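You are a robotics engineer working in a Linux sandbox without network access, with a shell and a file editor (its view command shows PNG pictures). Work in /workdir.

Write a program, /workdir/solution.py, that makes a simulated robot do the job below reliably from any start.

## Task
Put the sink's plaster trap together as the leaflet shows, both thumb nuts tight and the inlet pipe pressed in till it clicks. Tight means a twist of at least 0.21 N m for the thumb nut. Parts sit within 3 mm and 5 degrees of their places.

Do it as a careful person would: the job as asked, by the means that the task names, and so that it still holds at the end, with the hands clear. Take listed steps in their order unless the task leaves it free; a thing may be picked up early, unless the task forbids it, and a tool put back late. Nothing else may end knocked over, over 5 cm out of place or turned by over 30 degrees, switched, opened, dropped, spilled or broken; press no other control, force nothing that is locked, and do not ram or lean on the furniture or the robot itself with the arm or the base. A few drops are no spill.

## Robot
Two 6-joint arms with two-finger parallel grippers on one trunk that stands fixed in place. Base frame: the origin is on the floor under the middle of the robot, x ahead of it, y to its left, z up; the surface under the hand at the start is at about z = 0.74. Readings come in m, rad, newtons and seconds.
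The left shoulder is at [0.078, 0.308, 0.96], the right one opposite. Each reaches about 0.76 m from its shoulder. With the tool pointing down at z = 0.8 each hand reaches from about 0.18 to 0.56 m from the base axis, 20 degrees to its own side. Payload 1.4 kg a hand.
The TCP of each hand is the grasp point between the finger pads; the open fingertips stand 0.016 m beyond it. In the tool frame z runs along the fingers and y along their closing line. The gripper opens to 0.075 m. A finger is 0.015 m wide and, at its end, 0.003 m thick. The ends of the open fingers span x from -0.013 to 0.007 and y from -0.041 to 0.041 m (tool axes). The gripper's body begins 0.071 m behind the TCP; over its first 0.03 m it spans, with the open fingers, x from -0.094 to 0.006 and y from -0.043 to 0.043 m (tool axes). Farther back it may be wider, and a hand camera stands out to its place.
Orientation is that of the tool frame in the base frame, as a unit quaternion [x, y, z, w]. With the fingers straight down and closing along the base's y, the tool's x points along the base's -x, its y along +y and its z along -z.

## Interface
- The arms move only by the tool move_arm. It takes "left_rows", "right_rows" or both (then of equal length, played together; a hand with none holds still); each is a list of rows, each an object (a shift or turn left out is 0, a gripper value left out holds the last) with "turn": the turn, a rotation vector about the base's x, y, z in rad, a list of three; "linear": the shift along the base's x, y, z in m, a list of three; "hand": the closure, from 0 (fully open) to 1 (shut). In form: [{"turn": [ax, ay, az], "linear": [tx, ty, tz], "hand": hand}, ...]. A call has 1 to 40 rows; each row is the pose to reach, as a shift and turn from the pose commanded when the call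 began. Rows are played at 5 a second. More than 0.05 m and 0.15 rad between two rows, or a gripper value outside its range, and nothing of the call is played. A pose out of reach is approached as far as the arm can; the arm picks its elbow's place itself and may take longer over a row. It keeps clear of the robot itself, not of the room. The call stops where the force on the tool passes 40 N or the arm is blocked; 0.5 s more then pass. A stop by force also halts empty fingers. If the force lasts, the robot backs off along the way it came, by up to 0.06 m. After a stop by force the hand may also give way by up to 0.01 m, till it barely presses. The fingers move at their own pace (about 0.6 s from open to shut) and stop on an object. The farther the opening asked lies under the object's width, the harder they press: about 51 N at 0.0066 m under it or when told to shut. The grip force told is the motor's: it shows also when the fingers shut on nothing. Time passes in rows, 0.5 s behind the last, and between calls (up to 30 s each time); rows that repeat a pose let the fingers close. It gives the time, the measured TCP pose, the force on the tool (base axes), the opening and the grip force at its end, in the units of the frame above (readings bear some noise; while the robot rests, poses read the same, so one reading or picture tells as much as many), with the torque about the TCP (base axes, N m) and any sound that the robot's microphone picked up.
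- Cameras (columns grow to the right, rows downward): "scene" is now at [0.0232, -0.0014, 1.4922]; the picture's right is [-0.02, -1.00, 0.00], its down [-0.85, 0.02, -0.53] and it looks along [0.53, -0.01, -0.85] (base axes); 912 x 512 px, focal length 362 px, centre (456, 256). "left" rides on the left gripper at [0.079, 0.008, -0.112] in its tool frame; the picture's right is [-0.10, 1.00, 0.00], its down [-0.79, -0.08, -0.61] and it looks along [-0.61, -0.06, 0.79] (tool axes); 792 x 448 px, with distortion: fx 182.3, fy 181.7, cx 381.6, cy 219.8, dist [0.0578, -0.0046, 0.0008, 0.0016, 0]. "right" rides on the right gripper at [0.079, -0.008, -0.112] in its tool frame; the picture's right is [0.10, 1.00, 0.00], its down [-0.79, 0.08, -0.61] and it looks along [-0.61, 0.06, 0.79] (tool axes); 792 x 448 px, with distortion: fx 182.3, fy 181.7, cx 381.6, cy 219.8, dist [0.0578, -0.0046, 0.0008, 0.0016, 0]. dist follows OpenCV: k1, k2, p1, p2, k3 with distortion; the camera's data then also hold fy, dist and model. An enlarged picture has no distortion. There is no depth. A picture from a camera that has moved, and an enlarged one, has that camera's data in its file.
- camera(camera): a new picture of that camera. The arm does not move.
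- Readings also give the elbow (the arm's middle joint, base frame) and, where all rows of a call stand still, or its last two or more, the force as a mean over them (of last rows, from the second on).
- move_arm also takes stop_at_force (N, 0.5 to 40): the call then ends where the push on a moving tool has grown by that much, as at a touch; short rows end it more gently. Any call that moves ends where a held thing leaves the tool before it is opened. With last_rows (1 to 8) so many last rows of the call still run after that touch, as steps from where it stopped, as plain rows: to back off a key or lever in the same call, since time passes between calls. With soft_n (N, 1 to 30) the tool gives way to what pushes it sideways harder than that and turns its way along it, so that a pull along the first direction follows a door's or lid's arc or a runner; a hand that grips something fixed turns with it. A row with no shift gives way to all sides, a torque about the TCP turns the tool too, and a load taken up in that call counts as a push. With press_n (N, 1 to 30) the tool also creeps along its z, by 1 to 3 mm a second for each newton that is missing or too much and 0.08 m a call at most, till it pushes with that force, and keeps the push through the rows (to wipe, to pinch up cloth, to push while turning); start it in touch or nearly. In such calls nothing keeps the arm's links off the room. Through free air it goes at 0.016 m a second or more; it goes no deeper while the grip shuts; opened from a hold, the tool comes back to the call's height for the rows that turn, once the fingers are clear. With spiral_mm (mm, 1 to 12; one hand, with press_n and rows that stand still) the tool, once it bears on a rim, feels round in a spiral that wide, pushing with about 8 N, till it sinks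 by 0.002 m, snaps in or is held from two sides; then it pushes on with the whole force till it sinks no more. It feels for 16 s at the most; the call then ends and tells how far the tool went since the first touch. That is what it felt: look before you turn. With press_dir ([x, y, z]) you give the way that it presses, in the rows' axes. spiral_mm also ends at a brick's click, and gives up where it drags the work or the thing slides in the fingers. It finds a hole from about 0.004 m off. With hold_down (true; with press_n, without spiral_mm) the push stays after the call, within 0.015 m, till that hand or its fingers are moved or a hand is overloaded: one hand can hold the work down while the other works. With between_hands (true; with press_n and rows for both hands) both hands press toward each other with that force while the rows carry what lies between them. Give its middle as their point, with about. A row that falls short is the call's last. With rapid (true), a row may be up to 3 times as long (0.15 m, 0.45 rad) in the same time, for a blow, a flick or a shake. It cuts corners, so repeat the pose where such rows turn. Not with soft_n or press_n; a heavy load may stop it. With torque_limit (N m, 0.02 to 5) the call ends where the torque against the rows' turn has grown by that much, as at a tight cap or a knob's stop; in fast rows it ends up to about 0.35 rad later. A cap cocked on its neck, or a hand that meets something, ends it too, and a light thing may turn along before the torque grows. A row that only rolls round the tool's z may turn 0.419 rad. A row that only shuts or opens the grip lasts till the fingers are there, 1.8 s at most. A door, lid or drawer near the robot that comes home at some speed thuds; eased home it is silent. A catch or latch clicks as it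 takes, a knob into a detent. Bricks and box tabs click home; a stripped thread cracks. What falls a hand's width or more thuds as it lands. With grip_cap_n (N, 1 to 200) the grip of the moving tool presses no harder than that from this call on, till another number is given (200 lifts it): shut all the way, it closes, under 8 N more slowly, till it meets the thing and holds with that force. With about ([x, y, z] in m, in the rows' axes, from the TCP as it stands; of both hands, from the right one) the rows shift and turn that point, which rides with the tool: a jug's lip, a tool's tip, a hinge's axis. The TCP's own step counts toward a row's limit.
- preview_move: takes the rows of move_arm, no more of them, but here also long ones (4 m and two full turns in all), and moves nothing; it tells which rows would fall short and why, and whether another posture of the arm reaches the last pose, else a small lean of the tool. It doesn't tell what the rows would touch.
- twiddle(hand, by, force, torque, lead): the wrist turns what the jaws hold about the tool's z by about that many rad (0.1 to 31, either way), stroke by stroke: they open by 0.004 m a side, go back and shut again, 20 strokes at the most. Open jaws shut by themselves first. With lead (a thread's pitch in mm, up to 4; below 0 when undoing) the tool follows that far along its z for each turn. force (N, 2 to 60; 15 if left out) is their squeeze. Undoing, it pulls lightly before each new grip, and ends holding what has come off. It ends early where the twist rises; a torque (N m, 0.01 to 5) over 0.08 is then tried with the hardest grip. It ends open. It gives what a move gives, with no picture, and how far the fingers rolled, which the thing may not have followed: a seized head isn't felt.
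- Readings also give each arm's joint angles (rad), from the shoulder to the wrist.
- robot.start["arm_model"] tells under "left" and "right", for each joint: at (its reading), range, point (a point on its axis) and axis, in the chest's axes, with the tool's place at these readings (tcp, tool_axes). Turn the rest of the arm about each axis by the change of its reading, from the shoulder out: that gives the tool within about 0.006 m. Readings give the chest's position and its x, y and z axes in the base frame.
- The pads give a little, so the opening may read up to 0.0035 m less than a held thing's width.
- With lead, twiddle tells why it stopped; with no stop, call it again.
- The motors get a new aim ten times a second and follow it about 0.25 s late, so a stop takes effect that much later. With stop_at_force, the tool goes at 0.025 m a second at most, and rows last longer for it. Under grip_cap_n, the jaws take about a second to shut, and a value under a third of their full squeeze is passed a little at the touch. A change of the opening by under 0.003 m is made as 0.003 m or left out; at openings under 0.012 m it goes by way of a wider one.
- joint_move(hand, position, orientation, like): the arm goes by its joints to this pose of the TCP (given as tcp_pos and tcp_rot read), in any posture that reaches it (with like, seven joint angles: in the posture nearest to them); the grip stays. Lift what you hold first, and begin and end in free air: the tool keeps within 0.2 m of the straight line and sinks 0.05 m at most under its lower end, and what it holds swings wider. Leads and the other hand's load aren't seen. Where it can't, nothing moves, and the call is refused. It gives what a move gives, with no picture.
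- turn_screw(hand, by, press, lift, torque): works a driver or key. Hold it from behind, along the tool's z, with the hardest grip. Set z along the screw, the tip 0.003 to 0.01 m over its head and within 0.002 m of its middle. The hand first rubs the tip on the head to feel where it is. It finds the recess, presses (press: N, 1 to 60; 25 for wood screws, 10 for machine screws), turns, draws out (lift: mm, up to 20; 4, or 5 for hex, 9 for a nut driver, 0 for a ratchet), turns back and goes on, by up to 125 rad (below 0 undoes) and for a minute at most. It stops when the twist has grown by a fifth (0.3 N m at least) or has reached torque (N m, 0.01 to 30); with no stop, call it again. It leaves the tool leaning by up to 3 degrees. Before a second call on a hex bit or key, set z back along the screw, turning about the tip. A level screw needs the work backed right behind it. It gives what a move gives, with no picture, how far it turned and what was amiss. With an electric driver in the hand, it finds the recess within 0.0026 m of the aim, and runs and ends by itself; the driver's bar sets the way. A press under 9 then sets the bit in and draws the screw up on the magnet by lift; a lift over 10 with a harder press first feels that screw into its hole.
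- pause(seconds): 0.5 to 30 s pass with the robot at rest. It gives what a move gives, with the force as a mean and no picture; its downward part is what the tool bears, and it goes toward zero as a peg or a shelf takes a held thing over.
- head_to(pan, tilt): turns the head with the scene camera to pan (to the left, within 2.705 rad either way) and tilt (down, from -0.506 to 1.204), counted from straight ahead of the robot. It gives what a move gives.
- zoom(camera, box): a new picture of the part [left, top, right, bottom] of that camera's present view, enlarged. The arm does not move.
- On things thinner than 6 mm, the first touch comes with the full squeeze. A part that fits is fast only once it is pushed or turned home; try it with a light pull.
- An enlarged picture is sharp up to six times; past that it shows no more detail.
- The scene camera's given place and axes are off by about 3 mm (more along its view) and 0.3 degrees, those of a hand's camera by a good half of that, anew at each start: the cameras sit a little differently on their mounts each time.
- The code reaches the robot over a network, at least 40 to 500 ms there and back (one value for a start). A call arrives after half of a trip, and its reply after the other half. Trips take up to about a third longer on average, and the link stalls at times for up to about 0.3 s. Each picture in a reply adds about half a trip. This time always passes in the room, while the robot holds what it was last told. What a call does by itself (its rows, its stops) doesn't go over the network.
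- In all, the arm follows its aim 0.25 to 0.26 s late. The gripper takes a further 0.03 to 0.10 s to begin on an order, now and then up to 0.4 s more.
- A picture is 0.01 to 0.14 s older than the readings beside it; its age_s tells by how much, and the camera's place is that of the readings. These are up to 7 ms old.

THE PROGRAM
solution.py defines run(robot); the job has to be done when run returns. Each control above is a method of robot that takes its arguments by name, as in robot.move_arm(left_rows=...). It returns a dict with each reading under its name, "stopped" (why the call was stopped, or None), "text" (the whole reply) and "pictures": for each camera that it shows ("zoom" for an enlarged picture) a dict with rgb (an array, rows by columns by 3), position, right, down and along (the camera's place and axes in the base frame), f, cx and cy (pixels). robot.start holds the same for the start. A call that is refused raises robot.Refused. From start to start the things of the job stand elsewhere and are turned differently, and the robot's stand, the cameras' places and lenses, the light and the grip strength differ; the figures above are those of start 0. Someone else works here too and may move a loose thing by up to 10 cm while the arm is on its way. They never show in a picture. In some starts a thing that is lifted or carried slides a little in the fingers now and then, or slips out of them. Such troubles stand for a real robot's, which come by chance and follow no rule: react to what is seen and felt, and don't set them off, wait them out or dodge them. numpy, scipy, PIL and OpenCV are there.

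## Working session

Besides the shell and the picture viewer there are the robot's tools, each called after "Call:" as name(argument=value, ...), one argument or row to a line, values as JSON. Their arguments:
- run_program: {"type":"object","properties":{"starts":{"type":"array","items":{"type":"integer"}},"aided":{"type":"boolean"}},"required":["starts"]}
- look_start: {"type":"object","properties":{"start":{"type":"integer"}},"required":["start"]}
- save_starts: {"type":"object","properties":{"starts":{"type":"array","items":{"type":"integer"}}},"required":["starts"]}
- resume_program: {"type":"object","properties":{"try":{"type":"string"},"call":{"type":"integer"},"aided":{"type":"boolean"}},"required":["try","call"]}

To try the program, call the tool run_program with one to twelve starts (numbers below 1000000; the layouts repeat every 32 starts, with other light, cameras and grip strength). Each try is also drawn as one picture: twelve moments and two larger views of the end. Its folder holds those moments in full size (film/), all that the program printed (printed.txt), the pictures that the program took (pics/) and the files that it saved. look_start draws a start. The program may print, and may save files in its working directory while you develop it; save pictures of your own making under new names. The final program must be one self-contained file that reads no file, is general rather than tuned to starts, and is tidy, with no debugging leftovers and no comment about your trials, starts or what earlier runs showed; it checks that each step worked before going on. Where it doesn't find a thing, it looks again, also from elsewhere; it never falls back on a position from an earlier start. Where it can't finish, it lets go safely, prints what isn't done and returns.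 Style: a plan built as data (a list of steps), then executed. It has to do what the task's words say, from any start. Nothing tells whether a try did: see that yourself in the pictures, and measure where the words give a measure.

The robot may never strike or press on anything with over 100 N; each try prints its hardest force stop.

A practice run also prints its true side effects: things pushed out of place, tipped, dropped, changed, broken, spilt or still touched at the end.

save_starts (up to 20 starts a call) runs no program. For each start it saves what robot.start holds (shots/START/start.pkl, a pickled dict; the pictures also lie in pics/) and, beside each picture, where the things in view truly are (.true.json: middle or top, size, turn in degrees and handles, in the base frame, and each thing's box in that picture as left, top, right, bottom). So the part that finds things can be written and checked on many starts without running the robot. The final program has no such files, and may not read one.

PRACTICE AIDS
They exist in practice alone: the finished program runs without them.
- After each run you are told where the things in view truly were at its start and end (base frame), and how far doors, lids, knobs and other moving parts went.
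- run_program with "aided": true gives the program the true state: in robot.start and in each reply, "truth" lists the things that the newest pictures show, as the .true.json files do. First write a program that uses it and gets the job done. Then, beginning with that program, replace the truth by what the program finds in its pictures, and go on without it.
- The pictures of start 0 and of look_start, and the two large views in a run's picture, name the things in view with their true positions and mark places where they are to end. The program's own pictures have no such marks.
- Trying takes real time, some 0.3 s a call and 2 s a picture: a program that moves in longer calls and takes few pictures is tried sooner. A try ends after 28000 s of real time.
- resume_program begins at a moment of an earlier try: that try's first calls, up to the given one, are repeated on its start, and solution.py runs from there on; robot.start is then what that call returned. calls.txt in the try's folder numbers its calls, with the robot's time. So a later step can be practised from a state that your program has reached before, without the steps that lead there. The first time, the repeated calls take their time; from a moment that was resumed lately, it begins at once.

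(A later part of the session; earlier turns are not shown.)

```bash
cd /workdir; cat src/e_arm.py; cat dev/hooks.py; cat dev/lg.py
```

```text
# ---------------------------------------------------------------- arms

FULL_OPENING = 0.075
STIFFNESS = np.array([80.0, 80.0, 80.0, 10.0, 10.0, 10.0])
FRICTION = np.array([0.18, 0.75, 0.55, 0.3, 0.28, 0.33]) * DEG
SHAKE = np.array([0.5, 1.5, -1.2, 0.8, 0.6, 0.7]) * DEG
PLAY = np.full(6, 0.2 * DEG)
STRETCHED = 55 * DEG
PARK = np.array([-0.9, -0.2, 1.75, 1.42, np.pi / 2, 0.0])


def tucked(q):
    """The parking posture, turned to where the arm points at q."""
    return np.r_[q[0], PARK[1:]]


class Arm:
    """One arm. Joint angles are true ones: the readings plus the offsets that the cameras found."""

    def __init__(self, world, side):
        self.world, self.side, self.belief = world, side, world.belief
        self.belief.forget(side + " base", spread((13, 11, 4), (0.02, 0.02, 0.3)))
        self.belief.forget(side + " joints", np.array([0.8, 1, 1.3, 2.8, 2.5, 2.5]) * DEG)
        self.belief.forget(side + " play", PLAY)
        self.belief.forget(side + " camera", spread((1.7, 1.7, 3), 0.25))
        self.read_joints = np.zeros(6)
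        self.read(world.robot.start)
        self.lead = np.stack([np.zeros(6), FRICTION], 1)
        self.lead_covariance = np.tile(np.diag([0.35, 0.04]) * DEG ** 2, (6, 1, 1))
        self.resume()
        self.held = None

    def read(self, reply):
        self.reported = pose(reply[self.side + "_tcp_pos"],
                             Rotation.from_quat(reply[self.side + "_tcp_rot"]).as_rotvec())
        self.opening, self.posture = reply[self.side + "_grip_width"], list(reply[self.side + "_joint angles"])
        joints = inverse(self.side, self.reported)[0]
        moved = np.linalg.norm(joints - self.read_joints)
        if moved > 0.006:
            self.belief.forget(self.side + " play", PLAY, 0.9 * np.exp(-moved / 0.5))
        self.read_joints = joints

    def offsets(self):
        return self.belief[self.side + " joints"] + self.belief[self.side + " play"]

    def joints(self):
        return self.read_joints + self.offsets()

    def base(self):
        return twist(self.belief[self.side + " base"])

    def links(self, q):
        return self.base() @ links(self.side, q)

    def pose(self):
        return self.links(self.joints())[3]

    def target(self):
        """The tool's pose that was last aimed at."""
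        return self.links(self.aim + self.offsets())[3]

    def roll(self):
        """The last joint's angle in degrees, clockwise as seen from behind the tool."""
        return self.joints()[5] / DEG * (1 if self.side == "right" else -1)

    def blocks(self):
        return [f"{self.side} {block}" for block in ("base", "joints", "play")]

    def reach(self, T):
        """Joint angles for tool poses, the reach to spare and the room left to the joints' ends.
        An arm that falls short of its readings does so the more, the straighter it is."""
        q, spare = inverse(self.side, inv(self.base()) @ T)
        read, short = q - self.offsets(), max(-self.base()[0, 3], 0) * (q[..., 2] < STRETCHED)
        return q, spare - short / 2, np.minimum(read - JOINT_MIN, JOINT_MAX - read).min(-1)

    def solve(self, T):
        q, spare, room = self.reach(T)
        if spare < 1 * MM or room < 0.01:
            raise Trouble(f"the {self.side} arm does not reach the place")
        return q

    def resume(self):
        """Go on from where the arm is, at the start or after the robot has changed its own command."""
        self.commanded, self.aim, self.adrift = self.reported, self.read_joints, True
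        self.heading, self.trim = np.zeros(6), np.zeros(6)

    def anchor(self):
        """Rows count from the robot's command, which is only roughly known while the arm is adrift.
        In free air, a move by the joints sets it anew."""
        if self.adrift:
            with suppress(self.world.robot.Refused):
                self.adrift = bool(self.world.call(
                    "joint_move", hand=self.side, position=self.commanded[:3, 3].tolist(), like=self.posture,
                    orientation=Rotation.from_matrix(self.commanded[:3, :3]).as_quat().tolist())["stopped"])

    def play(self, poses, opening=None, **options):
        """Send poses, as the robot reads them, in as many rows and calls as they need."""
        rows = [self.commanded]
        for T in poses:
            last = rows[-1]
            count = int(max(np.divide(gap(last, T), (0.045, 0.14)))) + 1
            rows += [between(last, T, (k + 1) / count) for k in range(count)]
        hand = {} if opening is None else {"hand": float(np.clip(1 - opening / FULL_OPENING, 0, 1))}
        for first in range(1, len(rows), 40):
            batch, start = rows[first:first + 40], self.commanded
            turns = Rotation.from_matrix(np.array(batch)[:, :3, :3] @ start[:3, :3].T).as_rotvec()
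            reply = self.world.call("move_arm", **options, **{self.side + "_rows": [
                {"linear": (T - start)[:3, 3].tolist(), "turn": turn.tolist(), **hand}
                for T, turn in zip(batch, turns)]})
            self.commanded = batch[-1]
            if "out of reach" in reply["text"]:
                reply["stopped"] = reply["stopped"] or "out of reach"
            if reply["stopped"]:
                self.resume()
                break
        return reply

    def grip(self, opening, **options):
        return self.play([self.commanded], opening, **options)

    def command(self, aim, heading):
        q = aim + self.lead[:, 0] * (not self.adrift) + self.lead[:, 1] * heading + self.trim
        return forward(self.side, np.clip(q, JOINT_MIN + 0.015, JOINT_MAX - 0.015))

    def error(self):
        return (self.target() - self.pose())[:3, 3]

    def behind(self):
        return inverse(self.side, self.commanded)[0] - self.read_joints

    def learn_lead(self, joints):
        """Correct the sag and the friction of some joints from how far they stayed behind."""
        behind = self.behind()
        for j in np.flatnonzero(joints):
            h = np.array([1, self.heading[j]])
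            P = self.lead_covariance[j] + np.diag([0.08, 0.04]) ** 2 * DEG ** 2
            gain = P @ h / (h @ P @ h + (0.2 * DEG) ** 2)
            self.lead[j] += gain * np.clip(behind[j] - h @ self.lead[j], -DEG, DEG)
            self.lead_covariance[j] = P - np.outer(gain, h @ P)
        self.lead[:, 0] = np.clip(self.lead[:, 0], -2.5 * DEG, 2.5 * DEG)
        self.lead[:, 1] = np.clip(self.lead[:, 1], 0.4 * FRICTION, 2 * FRICTION)

    def follow(self, path, free=True, strains=0.0, **options):
        """Pass through joint angles, one a row, leading each joint by what friction holds it back."""
        poses, before, path = [], self.read_joints, np.array(path) - self.offsets()
        for aim, strained in zip(path, path + strains):
            self.heading = np.clip(self.heading + (aim - self.aim) / (0.15 * DEG), -1, 1)
            self.aim = aim
            poses.append(self.command(strained, self.heading))
        reply = self.play(poses, **options)
        if free:
            if reply["stopped"] or np.linalg.norm(self.error()) > 0.03:
                raise Trouble(f"the {self.side} arm was held up on its way")
            if self.aim[2] > STRETCHED and not self.adrift:
                self.learn_lead((np.abs(self.heading) == 1) & (np.abs(self.aim - before) > DEG))
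        return reply

    def go(self, waypoints, **options):
        """Move through joint angles, easing into each of them."""
        path, self.trim = [self.aim + self.offsets()], np.zeros(6)
        for q in waypoints:
            start = path[-1]
            travel = np.divide(gap(forward(self.side, start), forward(self.side, q)), (0.04, 0.13))
            path += [start + (q - start) * share for share in eased(max(*travel, np.abs(q - start).max() / 0.13))]
        return self.follow(path[1:], **options)

    def slide(self, T, pace=0.015, **options):
        """Move the tool in a straight line to T, by at most pace a row. A stretched arm is slow to arrive."""
        start = self.target()
        shares = np.r_[eased(max(np.divide(gap(start, T), (pace, 5 * pace)))), np.ones(4 * (self.aim[2] < STRETCHED))]
        return self.follow([self.solve(between(start, T, share)) for share in shares], **options)

    def strain(self, q, point, force):
        """How far the joints give when the tool pushes on a point with a force."""
        T, moved = self.links(q)[3], self.links(q + 1e-6 * np.eye(6))[3]
        return (apply(moved @ inv(T), point) - point) @ force / 1e-6 / STIFFNESS

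    def bear(self, poses, forces, point, aside=0.0):
        """Pass through poses while bearing down on a point with the given forces, and pushing it aside."""
        path = [self.solve(T) for T in poses]
        return self.follow(path, False, np.array([self.strain(q, point, aside - Z * force) for q, force
                                                  in zip(path, np.broadcast_to(forces, len(path)))]))

    def shake(self, poses, strength, dying=10):
        """Pass through poses with the joints shaken to and fro, so that friction cannot hold them off.
        The shaking dies down over some rows at the last pose."""
        rows = []
        for k, share in enumerate(np.r_[np.ones(len(poses)), np.linspace(0.9, 0, dying)]):
            self.aim = self.solve(poses[min(k, len(poses) - 1)]) - self.offsets()
            rows.append(self.command(self.aim + SHAKE * strength * share * (-1) ** k, 0))
        self.heading = np.zeros(6)
        return self.play(rows)

    def settle(self, T, tolerance):
        """Slide to a pose and, if friction or sag keep the tool off it, shake it there, making up for what
        it has missed by. A stretched arm swings when it is shaken, so it comes down anew instead."""
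        self.slide(T, free=False)
        for attempt in range(5):
            if np.linalg.norm(self.error()) < tolerance + attempt * 0.4 * MM:
                break
            miss = np.clip(self.aim - self.read_joints, -DEG, DEG)
            if self.aim[2] < STRETCHED:
                self.trim += 0.7 * miss
                self.slide(shifted(T, Z * 0.015), free=False)
                self.slide(T, free=False)
            else:
                self.trim += 0.5 * miss * (attempt > 0)
                self.shake([T] * 2, 1, 10 + 4 * attempt)

    def roll_torque(self, reply):
        """The torque against a clockwise roll: the mean of its reading and of what the last joint's lag tells."""
        lag = abs(self.behind()[5] - self.lead[5, 0]) - FRICTION[5]
        return (reply[self.side + "_torque"][2] + STIFFNESS[5] * lag) / 2


def eased(steps):
    """Shares of a move that begins and ends slowly, and is no faster than one of so many even steps."""
    share = np.linspace(0, 1, int(1.5 * steps) + 3)[1:]
    return share ** 2 * (3 - 2 * share)
"""Development logging and overlays, patched onto trap.py."""
import sys,time,pickle,os,numpy as np,cv2,trap
from trap import *
from PIL import Image
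np.set_printoptions(precision=1,suppress=True,linewidth=170)
KEEP={'dir':None,'depth':0}
def short(T): return '(%.1f %.1f %.1f y%.1f t%.1f)'%(*(T[:3,3]*1000),yaw_of(T)/DEG,tilt_of(T)/DEG)
def say(*a): print('  '*KEEP['depth']+' '.join(map(str,a)))
def overlay(view,items,path):
    im=np.clip(view.rgb,0,255).astype(np.uint8).copy()
    for pixels,col in items:
        for u in pixels:
            if abs(u).max()<3000: cv2.circle(im,(int(u[0]*16),int(u[1]*16)),14,col,-1,cv2.LINE_AA,4)
    Image.fromarray(im).save(path,quality=88)
def show(h,tank):
    if h is None: return 'NONE'
    t=h.part.pose()@h.grasp.take;g=(h.goal if h.step is None else tank.pose()@h.goal);gt=g@h.grasp.hold
    return '%s %s take%s q%s spare %.0f -> %s %s q%s spare %.0f'%(h.arm.side,h.part.name+(' skew %d'%h.grasp.skew if h.grasp.skew else ''),short(t@spin(Y,np.pi)),h.arm.reach(t)[0]/DEG//1,h.arm.reach(t)[1]*1000,'seat' if h.step else 'spot',short(g),h.arm.reach(gt)[0]/DEG//1,h.arm.reach(gt)[1]*1000)
def wrap(cls,name,before=None,after=None):
    if not hasattr(cls,name): return
    f=getattr(cls,name)
    def g(self,*a,**k):
        if before: say(before(self,*a,**k));KEEP['depth']+=1
        try: r=f(self,*a,**k)
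        except Trouble as e:
            if not getattr(e,'told',0): say('TROUBLE',name,e);e.told=1
            raise
        finally: KEEP['depth']-=bool(before)
        if after:
            m=after(self,r,*a,**k)
            if m: say(m)
        return r
    setattr(cls,name,g)
def armstate(a,r,what):
    n=getattr(a.world.robot,'n',0);s='%s #%d %s at %s err %s'%(what,n,a.side[0],a.pose()[:3,3]*1000,(a.pose()-a.target())[:3,3]*1000)
    if r: s+=' F %s w %.1f'%(np.array(r[a.side+'_wrist_force']),a.opening*1000)+(' STOP '+r['stopped'] if r['stopped'] else '')
    if r and r.get('heard'): s+=' sound '+str(r['heard'])
    w=a.world
    if a.held and a.held is not w.tank and w.tank.local is not None and a.held.local is not None:
        T=inv(w.tank.pose())@a.held.pose()
        if np.abs(T[:2,3]).max()<.1: s+=' in tank '+short(T)
    return s
def install(save=None):
    KEEP['dir']=save
    fit0=World.fit;pic0=World.picture
    def picture(self,*a,**k):
        v=pic0(self,*a,**k);v.n=getattr(self.robot,'n',0);v.items=[];return v
    def fit(self,view,part):
        pred=self.prediction(view,part)[0]();f=fit0(self,view,part)
        if f is None: say('. #%d %s %s: none'%(getattr(view,'n',0),view.camera,part.name));return f
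        if KEEP['dir'] and hasattr(view,'n'):
            solids=[c.cell_contents for c in self.hider(view,[part]).__closure__][0]
            names={id(p.shape):p.name for p in self.parts}
            pickle.dump(dict(n=view.n,part=part.name,camera=view.camera,pred=pred,C=f.C,support=f.support,cov=1.5*self.belief.uncertainty(*self.prediction(view,part))+np.diag(spread(.3,.15)**2),cam=self.camera_pose(view.camera,view.reported),solids=[(names.get(id(sh)) or (sh.boxes,sh.tubes),T) for sh,T in solids]),open(KEEP['dir']+'/fits.pkl','ab'))
        m=part.shape.middle;d=(apply(f.C,m)-apply(pred,m))@self.camera_pose(view.camera,view.reported)[:3,:3].T
        say('. #%d %s %s: sup %.2f shown %.2f d %s r %.1f'%(getattr(view,'n',0),view.camera,part.name,f.support,f.shown,d*1000,part.shape.turn_between(pred,f.C)/DEG))
        if KEEP['dir'] and hasattr(view,'items'):
            view.items=[i for i in view.items if i[2] is not part]+[(edge_model(view,part.shape,f.C,self.hider(view,[part]))[0],(255,0,255) if f.support>SEEN else (255,0,0),part)]
            overlay(view,[i[:2] for i in view.items],'%s/o%04d.jpg'%(KEEP['dir'],view.n))
        return f
    World.fit=fit;World.picture=picture
    for name in('go','slide','shake','grip','bear'): wrap(Arm,name,after=lambda s,r,*a,name=name,**k:armstate(s,r,name))
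    if not hasattr(trap,'Fitter'): return
    for name in('take','work_loose','lift','seat','set_down','drag','release','survey','enter','lower','stroke','screw','press','withdraw','hunt','inspect'): wrap(Fitter,name,before=lambda s,*a,name=name,**k:name.upper())
    wrap(Fitter,'make',before=lambda s,h:'HOP '+show(h,s.tank))
    wrap(Arm,'anchor',after=lambda s,r:armstate(s,None,'anchor')+' behind %s lead %s'%(s.behind()/DEG,s.lead[:,0]/DEG))
    wrap(Arm,'roll_torque',after=lambda s,r,reply:'> %.0f:%.2f'%(s.roll(),r))
    wrap(Fitter,'inspect',after=lambda s,r,step:'off %s %s %s'%(step.part.name,step.part.parent is s.tank and round(s.height(step)/MM,1),step.done))
    wrap(Fitter,'survey',after=lambda s,r,a:'offsets %s base %s'%(a.offsets()/DEG,a.belief[a.side+' base']/spread(1,1)))
    wrap(World,'take_stock',before=lambda s,*a:'STOCK',after=lambda s,r,*a:'known '+' '.join(p.name+short(p.pose()) for p in s.known())+' clutter %d'%len(s.clutter))
def checkpoint(f,extra=None):
    r=f.world.robot;f.world.robot=None;pickle.dump((f,extra),open('ck_%d.pkl'%r.n,'wb'));f.world.robot=r;say('CHECKPOINT',r.n)
def restore(run,n,robot):
    f,extra=pickle.load(open('/workdir/runs/%s/ck_%d.pkl'%(run,n),'rb'));f.world.robot=robot;robot.n=n;f.planner=Planner(f.world)
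    if not hasattr(f,'unsurveyed'): f.unsurveyed=[]
    f.hops=f.troubles=0
    class Stub: start=pickle.load(open('/workdir/shots/0/start.pkl','rb'))
    for p,q in zip(f.world.parts,World(Stub).parts): p.shape,p.rests,p.sway=q.shape,(q.rests if len(q.rests) else p.rests),q.sway
    return f,extra
def fits(run,folder=None):
    """The dumped fits of a run, each with its view() and hidden()."""
    import rec
    class Stub: start=pickle.load(open('/workdir/shots/0/start.pkl','rb'))
    shapes={p.name:p.shape for p in World(Stub).parts};L=rec.load('/workdir/runs/'+run)
    first=len(open('/workdir/runs/'+run+'/calls.txt').readlines())-(len(L)-1);out=[];f=open((folder or '/workdir/runs/'+run+'/ov')+'/fits.pkl','rb')
    while True:
        try: d=pickle.load(f)
        except EOFError: return out
        def solid(x):
            if isinstance(x,str): return shapes[x]
            s=Shape();s.boxes,s.tubes=x;return s
        d['shape']=shapes[d['part']]
        d['view']=lambda d=d:View(d['camera'],list(rec.filled(L[d['n']-first][2])['pictures'].values())[0])
        d['hidden']=lambda points,d=d:np.any([solid(x).hides(apply(T,points),T[:3,3]) for x,T in d['solids']],0)
        out.append(d)
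def truth(w,*names):
    r=w.call('camera',camera='scene');T=r.get('truth') or [];T=T if isinstance(T,list) else T.get('things',[])
    tank=[t for t in T if t['name']=='trap tank']
    if not tank: return say('truth: no tank')
    B=on_table(*tank[0]['centre'][:2],tank[0]['yaw']*DEG)@pose((-.0135,0,0))
    say('TRUTH tank',tank[0]['centre'],tank[0]['yaw'],tank[0]['tilt'],'|',' '.join('%s %s y%s t%s'%(t['name'],apply(inv(B),t['centre'])*1000,t['yaw'],t['tilt']) for t in T if any(n in t['name'] for n in names) and np.abs(apply(inv(B),t['centre'])[:2]).max()<.1))
def harness(robot,resume=None,skip=(),checks=True,upto=9,most=5000):
    """Runs the real job with logging; resume=(run,n) goes on from a checkpoint."""
    import rec,traceback
    out=sys.stdout;sys.stdout=open('log.txt','w',buffering=1);os.mkdir('ov');install('ov');robot=rec.Recorder(robot)
    stock=World.take_stock;box={}
    def take_stock(w):
        if checks and not box.pop('fresh',0): checkpoint(box['f'],box['steps'])
        stock(w)
    World.take_stock=take_stock
    try:
        if resume:
            f,steps=restore(*resume,robot);box['fresh']=1;new=assembly(f.world)
            if isinstance(steps,list):
                old={x.name:x for x in steps};steps=[s for s in new if s.name in old]
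                for s in steps: s.done=getattr(old[s.name],'done',False)
            else: steps=[s for s in new if s.part.parent is not f.tank]
        else: f=Fitter(robot);steps=assembly(f.world);f.begin()
        steps[:]=[s for s in steps if s.part.name not in skip];box.update(f=f,steps=steps)
        advance=Fitter.advance
        def limited(self,steps):
            if steps[0].number>upto or robot.n>most: steps.clear()
            else: say('AT #%d'%robot.n,time.strftime('%H:%M:%S'),'cpu %.0f'%time.process_time());advance(self,steps)
        Fitter.advance=limited
        f.carry_out(steps);print('FINAL #%d'%robot.n)
    except Exception: traceback.print_exc(limit=-3,file=sys.stdout)
"""lg.py run [from-call [to-call]] [-v]: the log, without the routine lines"""
import sys,re,glob
args=[a for a in sys.argv[1:] if a[0]!='-'];verbose='-v' in sys.argv;brief='-b' in sys.argv
for path in sorted(glob.glob('/workdir/runs/'+args[0]+'*/log.txt')):
    print('==',path.split('/')[-2]);n=0;lo=int(args[1]) if len(args)>1 else 0;hi=int(args[2]) if len(args)>2 else 1e9;sect=''
    for l in open(path):
        l=l.rstrip();m=re.search(r'#(\d+)|CHECKPOINT (\d+)',l);s=l.strip()
        if m: n=int(m.group(1) or m.group(2))
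        if not lo<=n<=hi: continue
        if re.fullmatch('[A-Z_]+',s): sect=s
        if not verbose:
            if s.startswith(('known','offsets','AT #')) or re.fullmatch('[A-Z_]+',s): continue
            if s.startswith('. #'):
                m=re.search(r'sup (\S+) shown (\S+) d \[(.*)\] r (\S+)',s)
                if not m or brief or (float(m.group(1))>.35 and max(abs(float(x)) for x in m.group(3).split())<5): continue
            elif s.startswith(('go','slide','grip','shake','bear')) and 'STOP' not in s and 'ound' not in s and (brief or sect not in('SEAT','ENTER','SCREW','PRESS','TIGHTEN','START_THREAD')): continue
            if s.startswith('HOP'): s=re.sub(r' q\[[^\]]*\]','',s)
            if s.startswith('> '): print(s[2:],end=' ');continue
            if s.startswith('CHECK'): print('ck',n,end='  ');continue
        print(re.sub(r' +',' ',s if not verbose else l).replace('[ ','[')[:200 if not s.startswith('known') else 600])
```

```bash
cd /workdir/dev; python3 lg.py 043_start20 300 | grep -v '^ *\.' | head -150
```

```text
== 043_start20
-53:0.05 -26:0.10 2:0.06 29:0.06 57:0.07 87:0.05 -53:0.08 -25:0.06 2:0.08 29:0.09 57:0.10 86:0.06 -53:0.12 -27:0.38 -21:0.50 -15:0.58 anchor #349 l at [202.9 464.5 1036.1] err [-2.1 -0.3 0.2] behind [-0.1 -0.5 0.3 -0.1 0.1 -0.3] lead [0. 0.1 -0. -0.1 -0. -0. ]
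ck 349  Done: tighten the second nut.
HOP left first nut take(327.7 -33.6 759.5 y-105.0 t0.0) spare 65 -> seat (294.0 104.5 828.7 y-33.7 t0.1) spare 73
anchor #351 l at [327.2 -35.4 805.6] err [-0.5 -1.8 1.1] behind [0.1 0.6 0.7 -0.4 0.4 -0.6] lead [-0. 0.1 0.1 -0.1 -0. -0. ]
TROUBLE take the first nut is not where it was
Trying again: the first nut is not where it was.
anchor #357 l at [205.3 465.6 1036.3] err [0.1 0.8 -0.4] behind [-0.4 -0.5 0.3 -0.1 -0.2 0.4] lead [-0.1 0.1 0. -0.1 -0. 0. ]
ck 357  HOP left first nut take(327.7 -33.6 759.6 y-105.0 t0.0) spare 65 -> seat (294.0 104.6 828.7 y-33.7 t0.1) spare 73
anchor #359 l at [327.8 -33. 806.8] err [0.1 0.6 2.2] behind [0.2 0.8 0.6 -0.7 0.2 -0.4] lead [-0. 0.1 0.1 -0.2 -0. 0. ]
TROUBLE take the first nut is not where it was
Trying again: the first nut is not where it was.
anchor #365 l at [205.4 466.1 1036.6] err [0.2 1.3 -0.2] behind [-0.3 -1. 0.8 -0.6 -0.1 0.5] lead [-0.1 -0. 0.2 -0.2 -0. 0.1]
ck 365  HOP left first nut take(327.7 -33.6 759.6 y-105.0 t0.0) spare 65 -> seat (294.0 104.6 828.7 y-33.7 t0.1) spare 73
anchor #367 l at [325.7 -32.5 806. ] err [-2. 1.1 1.4] behind [0.1 1.5 -0.5 0. 0.4 -0.3] lead [-0.1 0.2 -0.1 -0.1 -0. 0.1]
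TROUBLE take the first nut is not where it was
Trying again: the first nut is not where it was.
anchor #373 l at [204. 466.5 1037.5] err [-1.1 1.7 0.6] behind [-0. -0.7 0.5 -0.4 -0. 0.4] lead [0. 0.2 -0. -0.1 -0. 0.1]
ck 373  HOP right first nut take(323.6 -41.6 756.0 y60.0 t44.0) spare 50 -> spot (310.0 -70.0 740.0 y60.0 t0.0) spare 37
anchor #375 r at [322.4 -41.4 798. ] err [-1.2 0.2 -3. ] behind [-0.1 0.3 0.3 -0.1 -0.8 -0.8] lead [-0.1 -0.1 -0.1 -0. -0.1 -0. ]
anchor #383 r at [305.4 -77.7 801.1] err [-0.7 -0.3 -0.4] behind [-0.2 -0.8 0.6 -1. -0.5 -0.5] lead [-0.1 -0.1 -0. -0.2 -0.1 -0. ]
anchor #388 r at [200.3 -464.9 1040. ] err [0.6 1.6 1. ] behind [-0.4 -0.3 -0.6 0.3 0.4 0.1] lead [-0.1 0.1 -0.1 -0.2 -0.1 -0.1]
ck 388  HOP right first nut take(307.4 -74.5 757.9 y60.0 t25.0) spare 46 -> spot (310.0 -70.0 740.0 y60.0 t0.0) spare 46
anchor #390 r at [308. -74.8 800.3] err [0.6 -0.3 -2.6] behind [0.2 0.2 0.2 0.1 -0.4 -0.5] lead [-0.1 -0.1 -0.1 0. -0. -0.1]
anchor #398 r at [307.2 -76.1 802.3] err [0.6 -0.4 -0.5] behind [0.1 -0.7 0.4 -0.2 0.1 -0.2] lead [-0.1 -0.1 -0.1 0. -0. -0.1]
anchor #403 r at [199. -465.9 1040.1] err [-0.8 0.5 1.1] behind [-0.2 -0.6 -0.4 0. 0.4 0.4] lead [-0.1 -0.1 -0.1 -0.1 -0. -0.1]
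ck 403  HOP right first nut take(307.4 -74.5 757.9 y60.0 t25.0) spare 45 -> spot (310.0 -70.0 740.0 y60.0 t0.0) spare 45
anchor #405 r at [307.7 -76.1 801.9] err [0.3 -1.6 -1. ] behind [0.5 0.3 0.2 -0.2 -0.2 -0.2] lead [0.1 -0.1 -0.1 -0. 0.1 -0. ]
anchor #413 r at [307.4 -74. 802.3] err [-0.3 0.2 -1.3] behind [-0. -0.8 0.2 0.1 -0. -0.2] lead [0.1 -0.1 -0.1 -0. 0.1 -0. ]
anchor #418 r at [200.3 -465.7 1039.3] err [0.5 0.7 0.2] behind [-0.4 -0.5 -0.6 0.2 0.4 0.3] lead [-0. -0.1 -0.1 -0. 0.1 -0. ]
ck 418  HOP right first nut take(307.4 -74.5 757.9 y60.0 t25.0) spare 45 -> spot (310.0 -70.0 740.0 y60.0 t0.0) spare 45
anchor #420 r at [308. -74.3 803.4] err [0.6 0.2 0.5] behind [0.3 0.5 0.3 -0.2 -0.2 -0.5] lead [0. -0.1 -0.1 -0. 0.1 -0.1]
anchor #428 r at [308.1 -74.1 803.6] err [0.6 0.3 -0.2] behind [-0.1 -0.7 -0. 0.4 0.2 -0.4] lead [0. -0.1 -0.1 -0. 0.1 -0.1]
anchor #433 r at [200.4 -466.9 1039.3] err [0.5 -0.4 0.3] behind [-0.4 -0.4 -0.6 0.4 0.3 0.3] lead [-0. -0. -0.1 0.1 0.1 -0.1]
ck 433  HOP right first nut take(307.4 -74.5 757.9 y60.0 t25.0) spare 45 -> spot (310.0 -70.0 740.0 y60.0 t0.0) spare 45
anchor #435 r at [307.6 -74.8 802.4] err [0.2 -0.3 -0.5] behind [0.3 0.4 0.2 -0. -0.4 -0.5] lead [-0. -0. -0.1 0.1 0. -0.1]
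anchor #443 r at [307.7 -74.1 802.6] err [0.1 0.6 0.1] behind [-0.3 -0.6 0.4 -0.4 0.1 -0.4] lead [-0. -0. -0.1 0.1 0. -0.1]
anchor #448 r at [199.3 -466.2 1038.3] err [-0.6 0.3 -0.6] behind [-0.3 -0.4 -0.8 0.4 0.3 0.5] lead [-0. 0. -0.2 0.1 -0. -0. ]
ck 448  HOP right first nut take(307.4 -74.5 757.9 y60.0 t25.0) spare 45 -> spot (310.0 -70.0 740.0 y60.0 t0.0) spare 45
anchor #450 r at [307.8 -75.1 804.3] err [0.4 -0.6 1.4] behind [0.4 0.6 0.6 -0.8 -0.3 -0.2] lead [0. 0. -0.1 -0.1 0. 0.1]
anchor #458 r at [307.5 -72.3 801.6] err [-0.7 0.9 -1.1] behind [0.2 -0.8 0.6 -0.5 0.4 -0.2] lead [0. 0. -0.1 -0.1 0. 0.1]
anchor #463 r at [200.4 -466.6 1039.5] err [0.3 -0. 0.6] behind [-0.4 -0.6 -0.4 0.1 0.4 0.5] lead [-0. 0. -0. -0.1 0. 0.1]
ck 463  HOP right first nut take(307.4 -74.5 757.9 y60.0 t25.0) spare 45 -> spot (310.0 -70.0 740.0 y60.0 t0.0) spare 45
anchor #465 r at [308.9 -74.1 802.5] err [1.5 0.4 -0.4] behind [0.5 0.2 0.6 -0.3 -0.1 -0.2] lead [0.1 -0.1 0. -0.1 0.1 0.1]
anchor #473 r at [306.5 -73.6 802.4] err [-1.2 0.4 -1.1] behind [-0.1 -0.9 0.4 -0.6 0.4 -0.2] lead [0.1 -0.1 0. -0.1 0.1 0.1]
anchor #478 r at [200.3 -466. 1038.5] err [0.2 0.6 -0.5] behind [-0.4 -0.5 -0.7 0.3 0.4 0.3] lead [0. -0.1 -0. -0.1 0.1 0.1]
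ck 478  HOP right first nut take(305.1 -73.0 757.9 y60.0 t25.0) spare 43 -> spot (310.0 -70.0 740.0 y60.0 t0.0) spare 45
anchor #481 r at [305.2 -73.4 802.5] err [0.2 -0.4 -0.4] behind [0.5 0.2 0.6 -0.5 -0.1 -0.3] lead [0.1 -0.1 -0. -0.1 0.1 0. ]
anchor #489 r at [308.4 -73.9 802.1] err [0.2 -0.6 -1.3] behind [-0.3 -0.4 -0.4 0.1 -0.2 -0.1] lead [0.1 -0.1 -0. -0.1 0.1 0. ]
anchor #494 r at [201.5 -466.3 1038.9] err [1.3 0.5 -0.3] behind [-0.6 -0.3 -0.8 0.6 0.4 0.2] lead [-0. -0. -0.1 0. 0.1 -0. ]
ck 494  HOP right first nut take(307.4 -74.5 757.9 y60.0 t25.0) spare 45 -> spot (310.0 -70.0 740.0 y60.0 t0.0) spare 45
anchor #496 r at [306.9 -74.8 803.3] err [-0.5 -0.3 0.4] behind [0.2 0.7 0.1 -0.1 -0.4 -0.3] lead [-0.1 0.1 -0.2 0.1 0. -0. ]
anchor #504 r at [307.9 -72.8 804.5] err [0.2 1.4 -0.5] behind [0.2 -0.6 -0.5 0.5 0.5 -0.1] lead [-0.1 0.1 -0.2 0.1 0. -0. ]
anchor #509 r at [199.8 -465.9 1039.3] err [-0.4 1. 0.2] behind [-0.5 -0.3 -0.7 0.2 0.4 0.3] lead [-0.1 0.1 -0.2 0.1 0. -0. ]
ck 509  HOP right first nut take(307.4 -74.5 757.9 y60.0 t25.0) spare 45 -> spot (310.0 -70.0 740.0 y60.0 t0.0) spare 45
anchor #511 r at [307.2 -73.9 802.9] err [-0.2 0.6 0. ] behind [0.2 0.5 0.2 -0. -0.3 -0.5] lead [-0.1 0.1 -0.2 0.1 0. -0.1]
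anchor #519 r at [307.6 -74. 801.5] err [-0.2 -0.2 -1. ] behind [-0. -0.5 -0.4 0.1 0.3 -0.1] lead [-0.1 0.1 -0.2 0.1 0. -0.1]
anchor #524 r at [199.5 -467.8 1040. ] err [-0.8 -0.9 0.8] behind [-0.2 -0.5 -0.4 0.2 0.4 0.7] lead [-0. 0.1 -0.1 0.1 0. 0.1]
ck 524  HOP right first nut take(307.4 -74.5 757.9 y60.0 t25.0) spare 45 -> spot (310.0 -70.0 740.0 y60.0 t0.0) spare 45
anchor #526 r at [308.1 -73.7 804. ] err [0.7 0.8 1.1] behind [0.3 0.4 0.9 -0.8 -0.3 -0.6] lead [-0. 0. 0. -0.1 0. -0. ]
anchor #534 r at [309.5 -72.2 802.2] err [1.6 1.4 -0.1] behind [-0.1 -0.1 -0.2 -0.3 0.2 -0.3] lead [-0. 0. 0. -0.1 0. -0. ]
anchor #539 r at [200. -466.3 1038.1] err [-0.2 0.8 -1.2] behind [-0.4 -0.1 -1. 0.5 0.4 0.4] lead [-0.1 0.1 -0.1 -0. 0. -0. ]
ck 539  HOP right first nut take(304.9 -72.6 757.9 y60.0 t25.0) spare 43 -> spot (310.0 -70.0 740.0 y60.0 t0.0) spare 45
anchor #542 r at [304.6 -74. 802.5] err [-0.3 -1.3 -0.4] behind [0.4 0.5 0.4 -0.5 -0.3 -0.5] lead [-0. 0.1 -0.2 -0.1 0. -0. ]
anchor #550 r at [309.1 -73.2 801.9] err [1.1 0.2 -0.9] behind [-0.4 0. -0.5 0.5 -0.5 -0.6] lead [-0. 0.1 -0.2 -0.1 0. -0. ]
anchor #555 r at [199.9 -467.6 1039.7] err [-0.3 -0.3 0.3] behind [-0.4 -0. -0.9 0.6 0.1 0.2] lead [-0. 0.2 -0.2 0. -0. -0.1]
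ck 555  HOP right first nut take(307.4 -74.5 757.9 y60.0 t25.0) spare 45 -> spot (310.0 -70.0 740.0 y60.0 t0.0) spare 45
anchor #557 r at [307. -74.8 802.7] err [-0.4 -0.3 -0.2] behind [0.3 0.6 0.3 -0.3 -0.3 -0.3] lead [-0. 0.2 -0.2 0. -0. -0. ]
anchor #565 r at [308.9 -72. 801.4] err [0.9 0.9 -1.4] behind [0.3 -0.8 0.4 -0.8 0.3 0.5] lead [-0. 0.2 -0.2 0. -0. -0. ]
anchor #570 r at [200.6 -467.1 1038.7] err [0.4 0.2 -0.7] behind [-0.5 -0.4 -0.8 0.4 0.3 0.3] lead [-0.1 0.1 -0.2 0. -0. -0. ]
ck 570  HOP right first nut take(307.4 -74.5 757.9 y60.0 t25.0) spare 45 -> spot (310.0 -70.0 740.0 y60.0 t0.0) spare 45
anchor #572 r at [307.8 -74.2 802.7] err [0.4 0.3 -0.2] behind [0.4 0.4 0.4 -0.3 -0.1 -0.3] lead [-0. 0.1 -0.2 0. 0.1 0. ]
anchor #580 r at [308. -73.3 801.6] err [-0.1 0.4 -1.6] behind [-0.1 -0.6 -0.5 0.4 0.1 -0.2] lead [-0. 0.1 -0.2 0. 0.1 0. ]
anchor #585 r at [199.5 -467.4 1040.4] err [-0.7 -0.1 0.8] behind [-0.2 -0.3 -0.6 0.2 0.4 0.6] lead [0. 0.1 -0.2 -0. 0.1 0.1]
Traceback (most recent call last):
File "/workdir/dev/hooks.py", line 125, in harness
f.carry_out(steps);print('FINAL #%d'%robot.n)
~~~~~~~~~~~^^^^^^^
File "/workdir/dev/trap.py", line 2159, in carry_out
raise Trouble("too many tries")
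trap.Trouble: too many tries
```

```bash
cd /workdir/dev; python3 lg.py 043_start20 349 376 -v | cut -c1-170 | grep -v '^ *known' | head -70
```

```text
== 043_start20
go #349 l at [202.9 464.5 1036.1] err [-2.1 -0.3 0.2] F [1.6 0.7 1.1] w 44.4
anchor #349 l at [202.9 464.5 1036.1] err [-2.1 -0.3 0.2] behind [-0.1 -0.5 0.3 -0.1 0.1 -0.3] lead [0. 0.1 -0. -0.1 -0. -0. ]
WITHDRAW
CHECKPOINT 349
STOCK
 . #350 scene lid: sup 0.61 shown 0.95 d [0.6 0.6 0.1] r 0.2
 . #350 scene first nut: sup 0.71 shown 1.00 d [0.1 0. -0.1] r 0.0
 . #350 scene pipe: sup 0.55 shown 1.00 d [0. 0.1 -0.3] r 0.1
Done: tighten the second nut.
AT #350 05:09:32 cpu 54
HOP left first nut take(327.7 -33.6 759.5 y-105.0 t0.0) q[57. 51. 80. 47. 89. -48.] spare 65 -> seat (294.0 104.5 828.7 y-33.7 t0.1) q[40. 20. 110. 49. 89. 7.] spare 73
 TAKE
 go #351 l at [327.2 -35.4 805.6] err [-0.5 -1.8 1.1] F [1.9 -2.8 0.6] w 50.4
 anchor #351 l at [327.2 -35.4 805.6] err [-0.5 -1.8 1.1] behind [0.1 0.6 0.7 -0.4 0.4 -0.6] lead [-0. 0.1 0.1 -0.1 -0. -0. ]
 . #352 left first nut: sup 0.68 shown 0.45 d [-0.4 -2.7 3.2] r 0.4
 slide #353 l at [328.1 -34.2 781.5] err [0.5 -0. 1.3] F [0.2 -0.1 1.7] w 50.4
 . #354 left first nut: none
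 TROUBLE take the first nut is not where it was
Trying again: the first nut is not where it was.
WITHDRAW
 grip #355 l at [327.8 -33.4 780.1] err [0.2 1. -0.3] F [0.2 -0.7 0.5] w 62.6
 go #357 l at [205.3 465.6 1036.3] err [0.1 0.8 -0.4] F [0.9 -0.7 0.2] w 62.6
 anchor #357 l at [205.3 465.6 1036.3] err [0.1 0.8 -0.4] behind [-0.4 -0.5 0.3 -0.1 -0.2 0.4] lead [-0.1 0.1 0. -0.1 -0. 0. ]
CHECKPOINT 357
STOCK
 . #358 scene lid: sup 0.60 shown 0.95 d [0.7 0.6 0.1] r 0.2
 . #358 scene first nut: sup 0.71 shown 1.00 d [0.1 0. -0.1] r 0.0
 . #358 scene pipe: sup 0.55 shown 1.00 d [0.1 0.1 -0.3] r 0.1
AT #358 05:10:07 cpu 54
HOP left first nut take(327.7 -33.6 759.6 y-105.0 t0.0) q[57. 51. 80. 47. 89. -48.] spare 65 -> seat (294.0 104.6 828.7 y-33.7 t0.1) q[40. 20. 110. 49. 89. 7.] spare 73
 TAKE
 go #359 l at [327.8 -33. 806.8] err [0.1 0.6 2.2] F [2. -3.2 1.3] w 50.4
 anchor #359 l at [327.8 -33. 806.8] err [0.1 0.6 2.2] behind [0.2 0.8 0.6 -0.7 0.2 -0.4] lead [-0. 0.1 0.1 -0.2 -0. 0. ]
 . #360 left first nut: sup 0.71 shown 0.41 d [-0.3 -2.5 2.8] r 0.5
 slide #361 l at [326.6 -32.9 780.3] err [-1. 1.3 0.1] F [0.8 -0.7 1.4] w 50.4
 . #362 left first nut: none
 TROUBLE take the first nut is not where it was
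Trying again: the first nut is not where it was.
WITHDRAW
 grip #363 l at [326.7 -32.7 780.2] err [-0.9 1.5 -0. ] F [0.5 -0.8 0.8] w 62.6
 go #365 l at [205.4 466.1 1036.6] err [0.2 1.3 -0.2] F [2.1 0.8 1.2] w 62.6
 anchor #365 l at [205.4 466.1 1036.6] err [0.2 1.3 -0.2] behind [-0.3 -1. 0.8 -0.6 -0.1 0.5] lead [-0.1 -0. 0.2 -0.2 -0. 0.1]
CHECKPOINT 365
STOCK
 . #366 scene lid: sup 0.61 shown 0.95 d [0.6 0.5 0.1] r 0.2
 . #366 scene first nut: sup 0.71 shown 1.00 d [0.1 0. -0.1] r 0.0
 . #366 scene pipe: sup 0.55 shown 1.00 d [0.1 0.1 -0.3] r 0.2
AT #366 05:10:45 cpu 57
HOP left first nut take(327.7 -33.6 759.6 y-105.0 t0.0) q[57. 51. 80. 47. 89. -48.] spare 65 -> seat (294.0 104.6 828.7 y-33.7 t0.1) q[40. 20. 110. 49. 89. 7.] spare 73
 TAKE
 go #367 l at [325.7 -32.5 806. ] err [-2. 1.1 1.4] F [0.3 0.6 2. ] w 50.4
 anchor #367 l at [325.7 -32.5 806. ] err [-2. 1.1 1.4] behind [0.1 1.5 -0.5 0. 0.4 -0.3] lead [-0.1 0.2 -0.1 -0.1 -0. 0.1]
 . #368 left first nut: sup 0.72 shown 0.41 d [-0.2 -2.4 3.2] r 0.5
 slide #369 l at [326.7 -33.1 779.3] err [-0.8 1. -0.9] F [-1.9 3.3 2.2] w 50.4
 . #370 left first nut: none
 TROUBLE take the first nut is not where it was
Trying again: the first nut is not where it was.
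WITHDRAW
 grip #371 l at [326.9 -32.8 777.8] err [-0.7 1.6 -2.6] F [0.3 -0.3 1.3] w 62.6
 go #373 l at [204. 466.5 1037.5] err [-1.1 1.7 0.6] F [1.3 0.6 -0.8] w 62.6
 anchor #373 l at [204. 466.5 1037.5] err [-1.1 1.7 0.6] behind [-0. -0.7 0.5 -0.4 -0. 0.4] lead [0. 0.2 -0. -0.1 -0. 0.1]
CHECKPOINT 373
STOCK
 . #374 scene lid: sup 0.61 shown 0.95 d [0.6 0.5 0.1] r 0.2
 . #374 scene first nut: sup 0.71 shown 1.00 d [0.1 -0. -0.1] r 0.0
 . #374 scene pipe: sup 0.55 shown 1.00 d [0.1 0.1 -0.3] r 0.2
AT #374 05:11:17 cpu 60
HOP right first nut take(323.6 -41.6 756.0 y60.0 t44.0) q[41. 26. 144. -34. 77. -14.] spare 50 -> spot (310.0 -70.0 740.0 y60.0 t0.0) q[38. 22. 153. -38. 75. -16.] spare 
 TAKE
```

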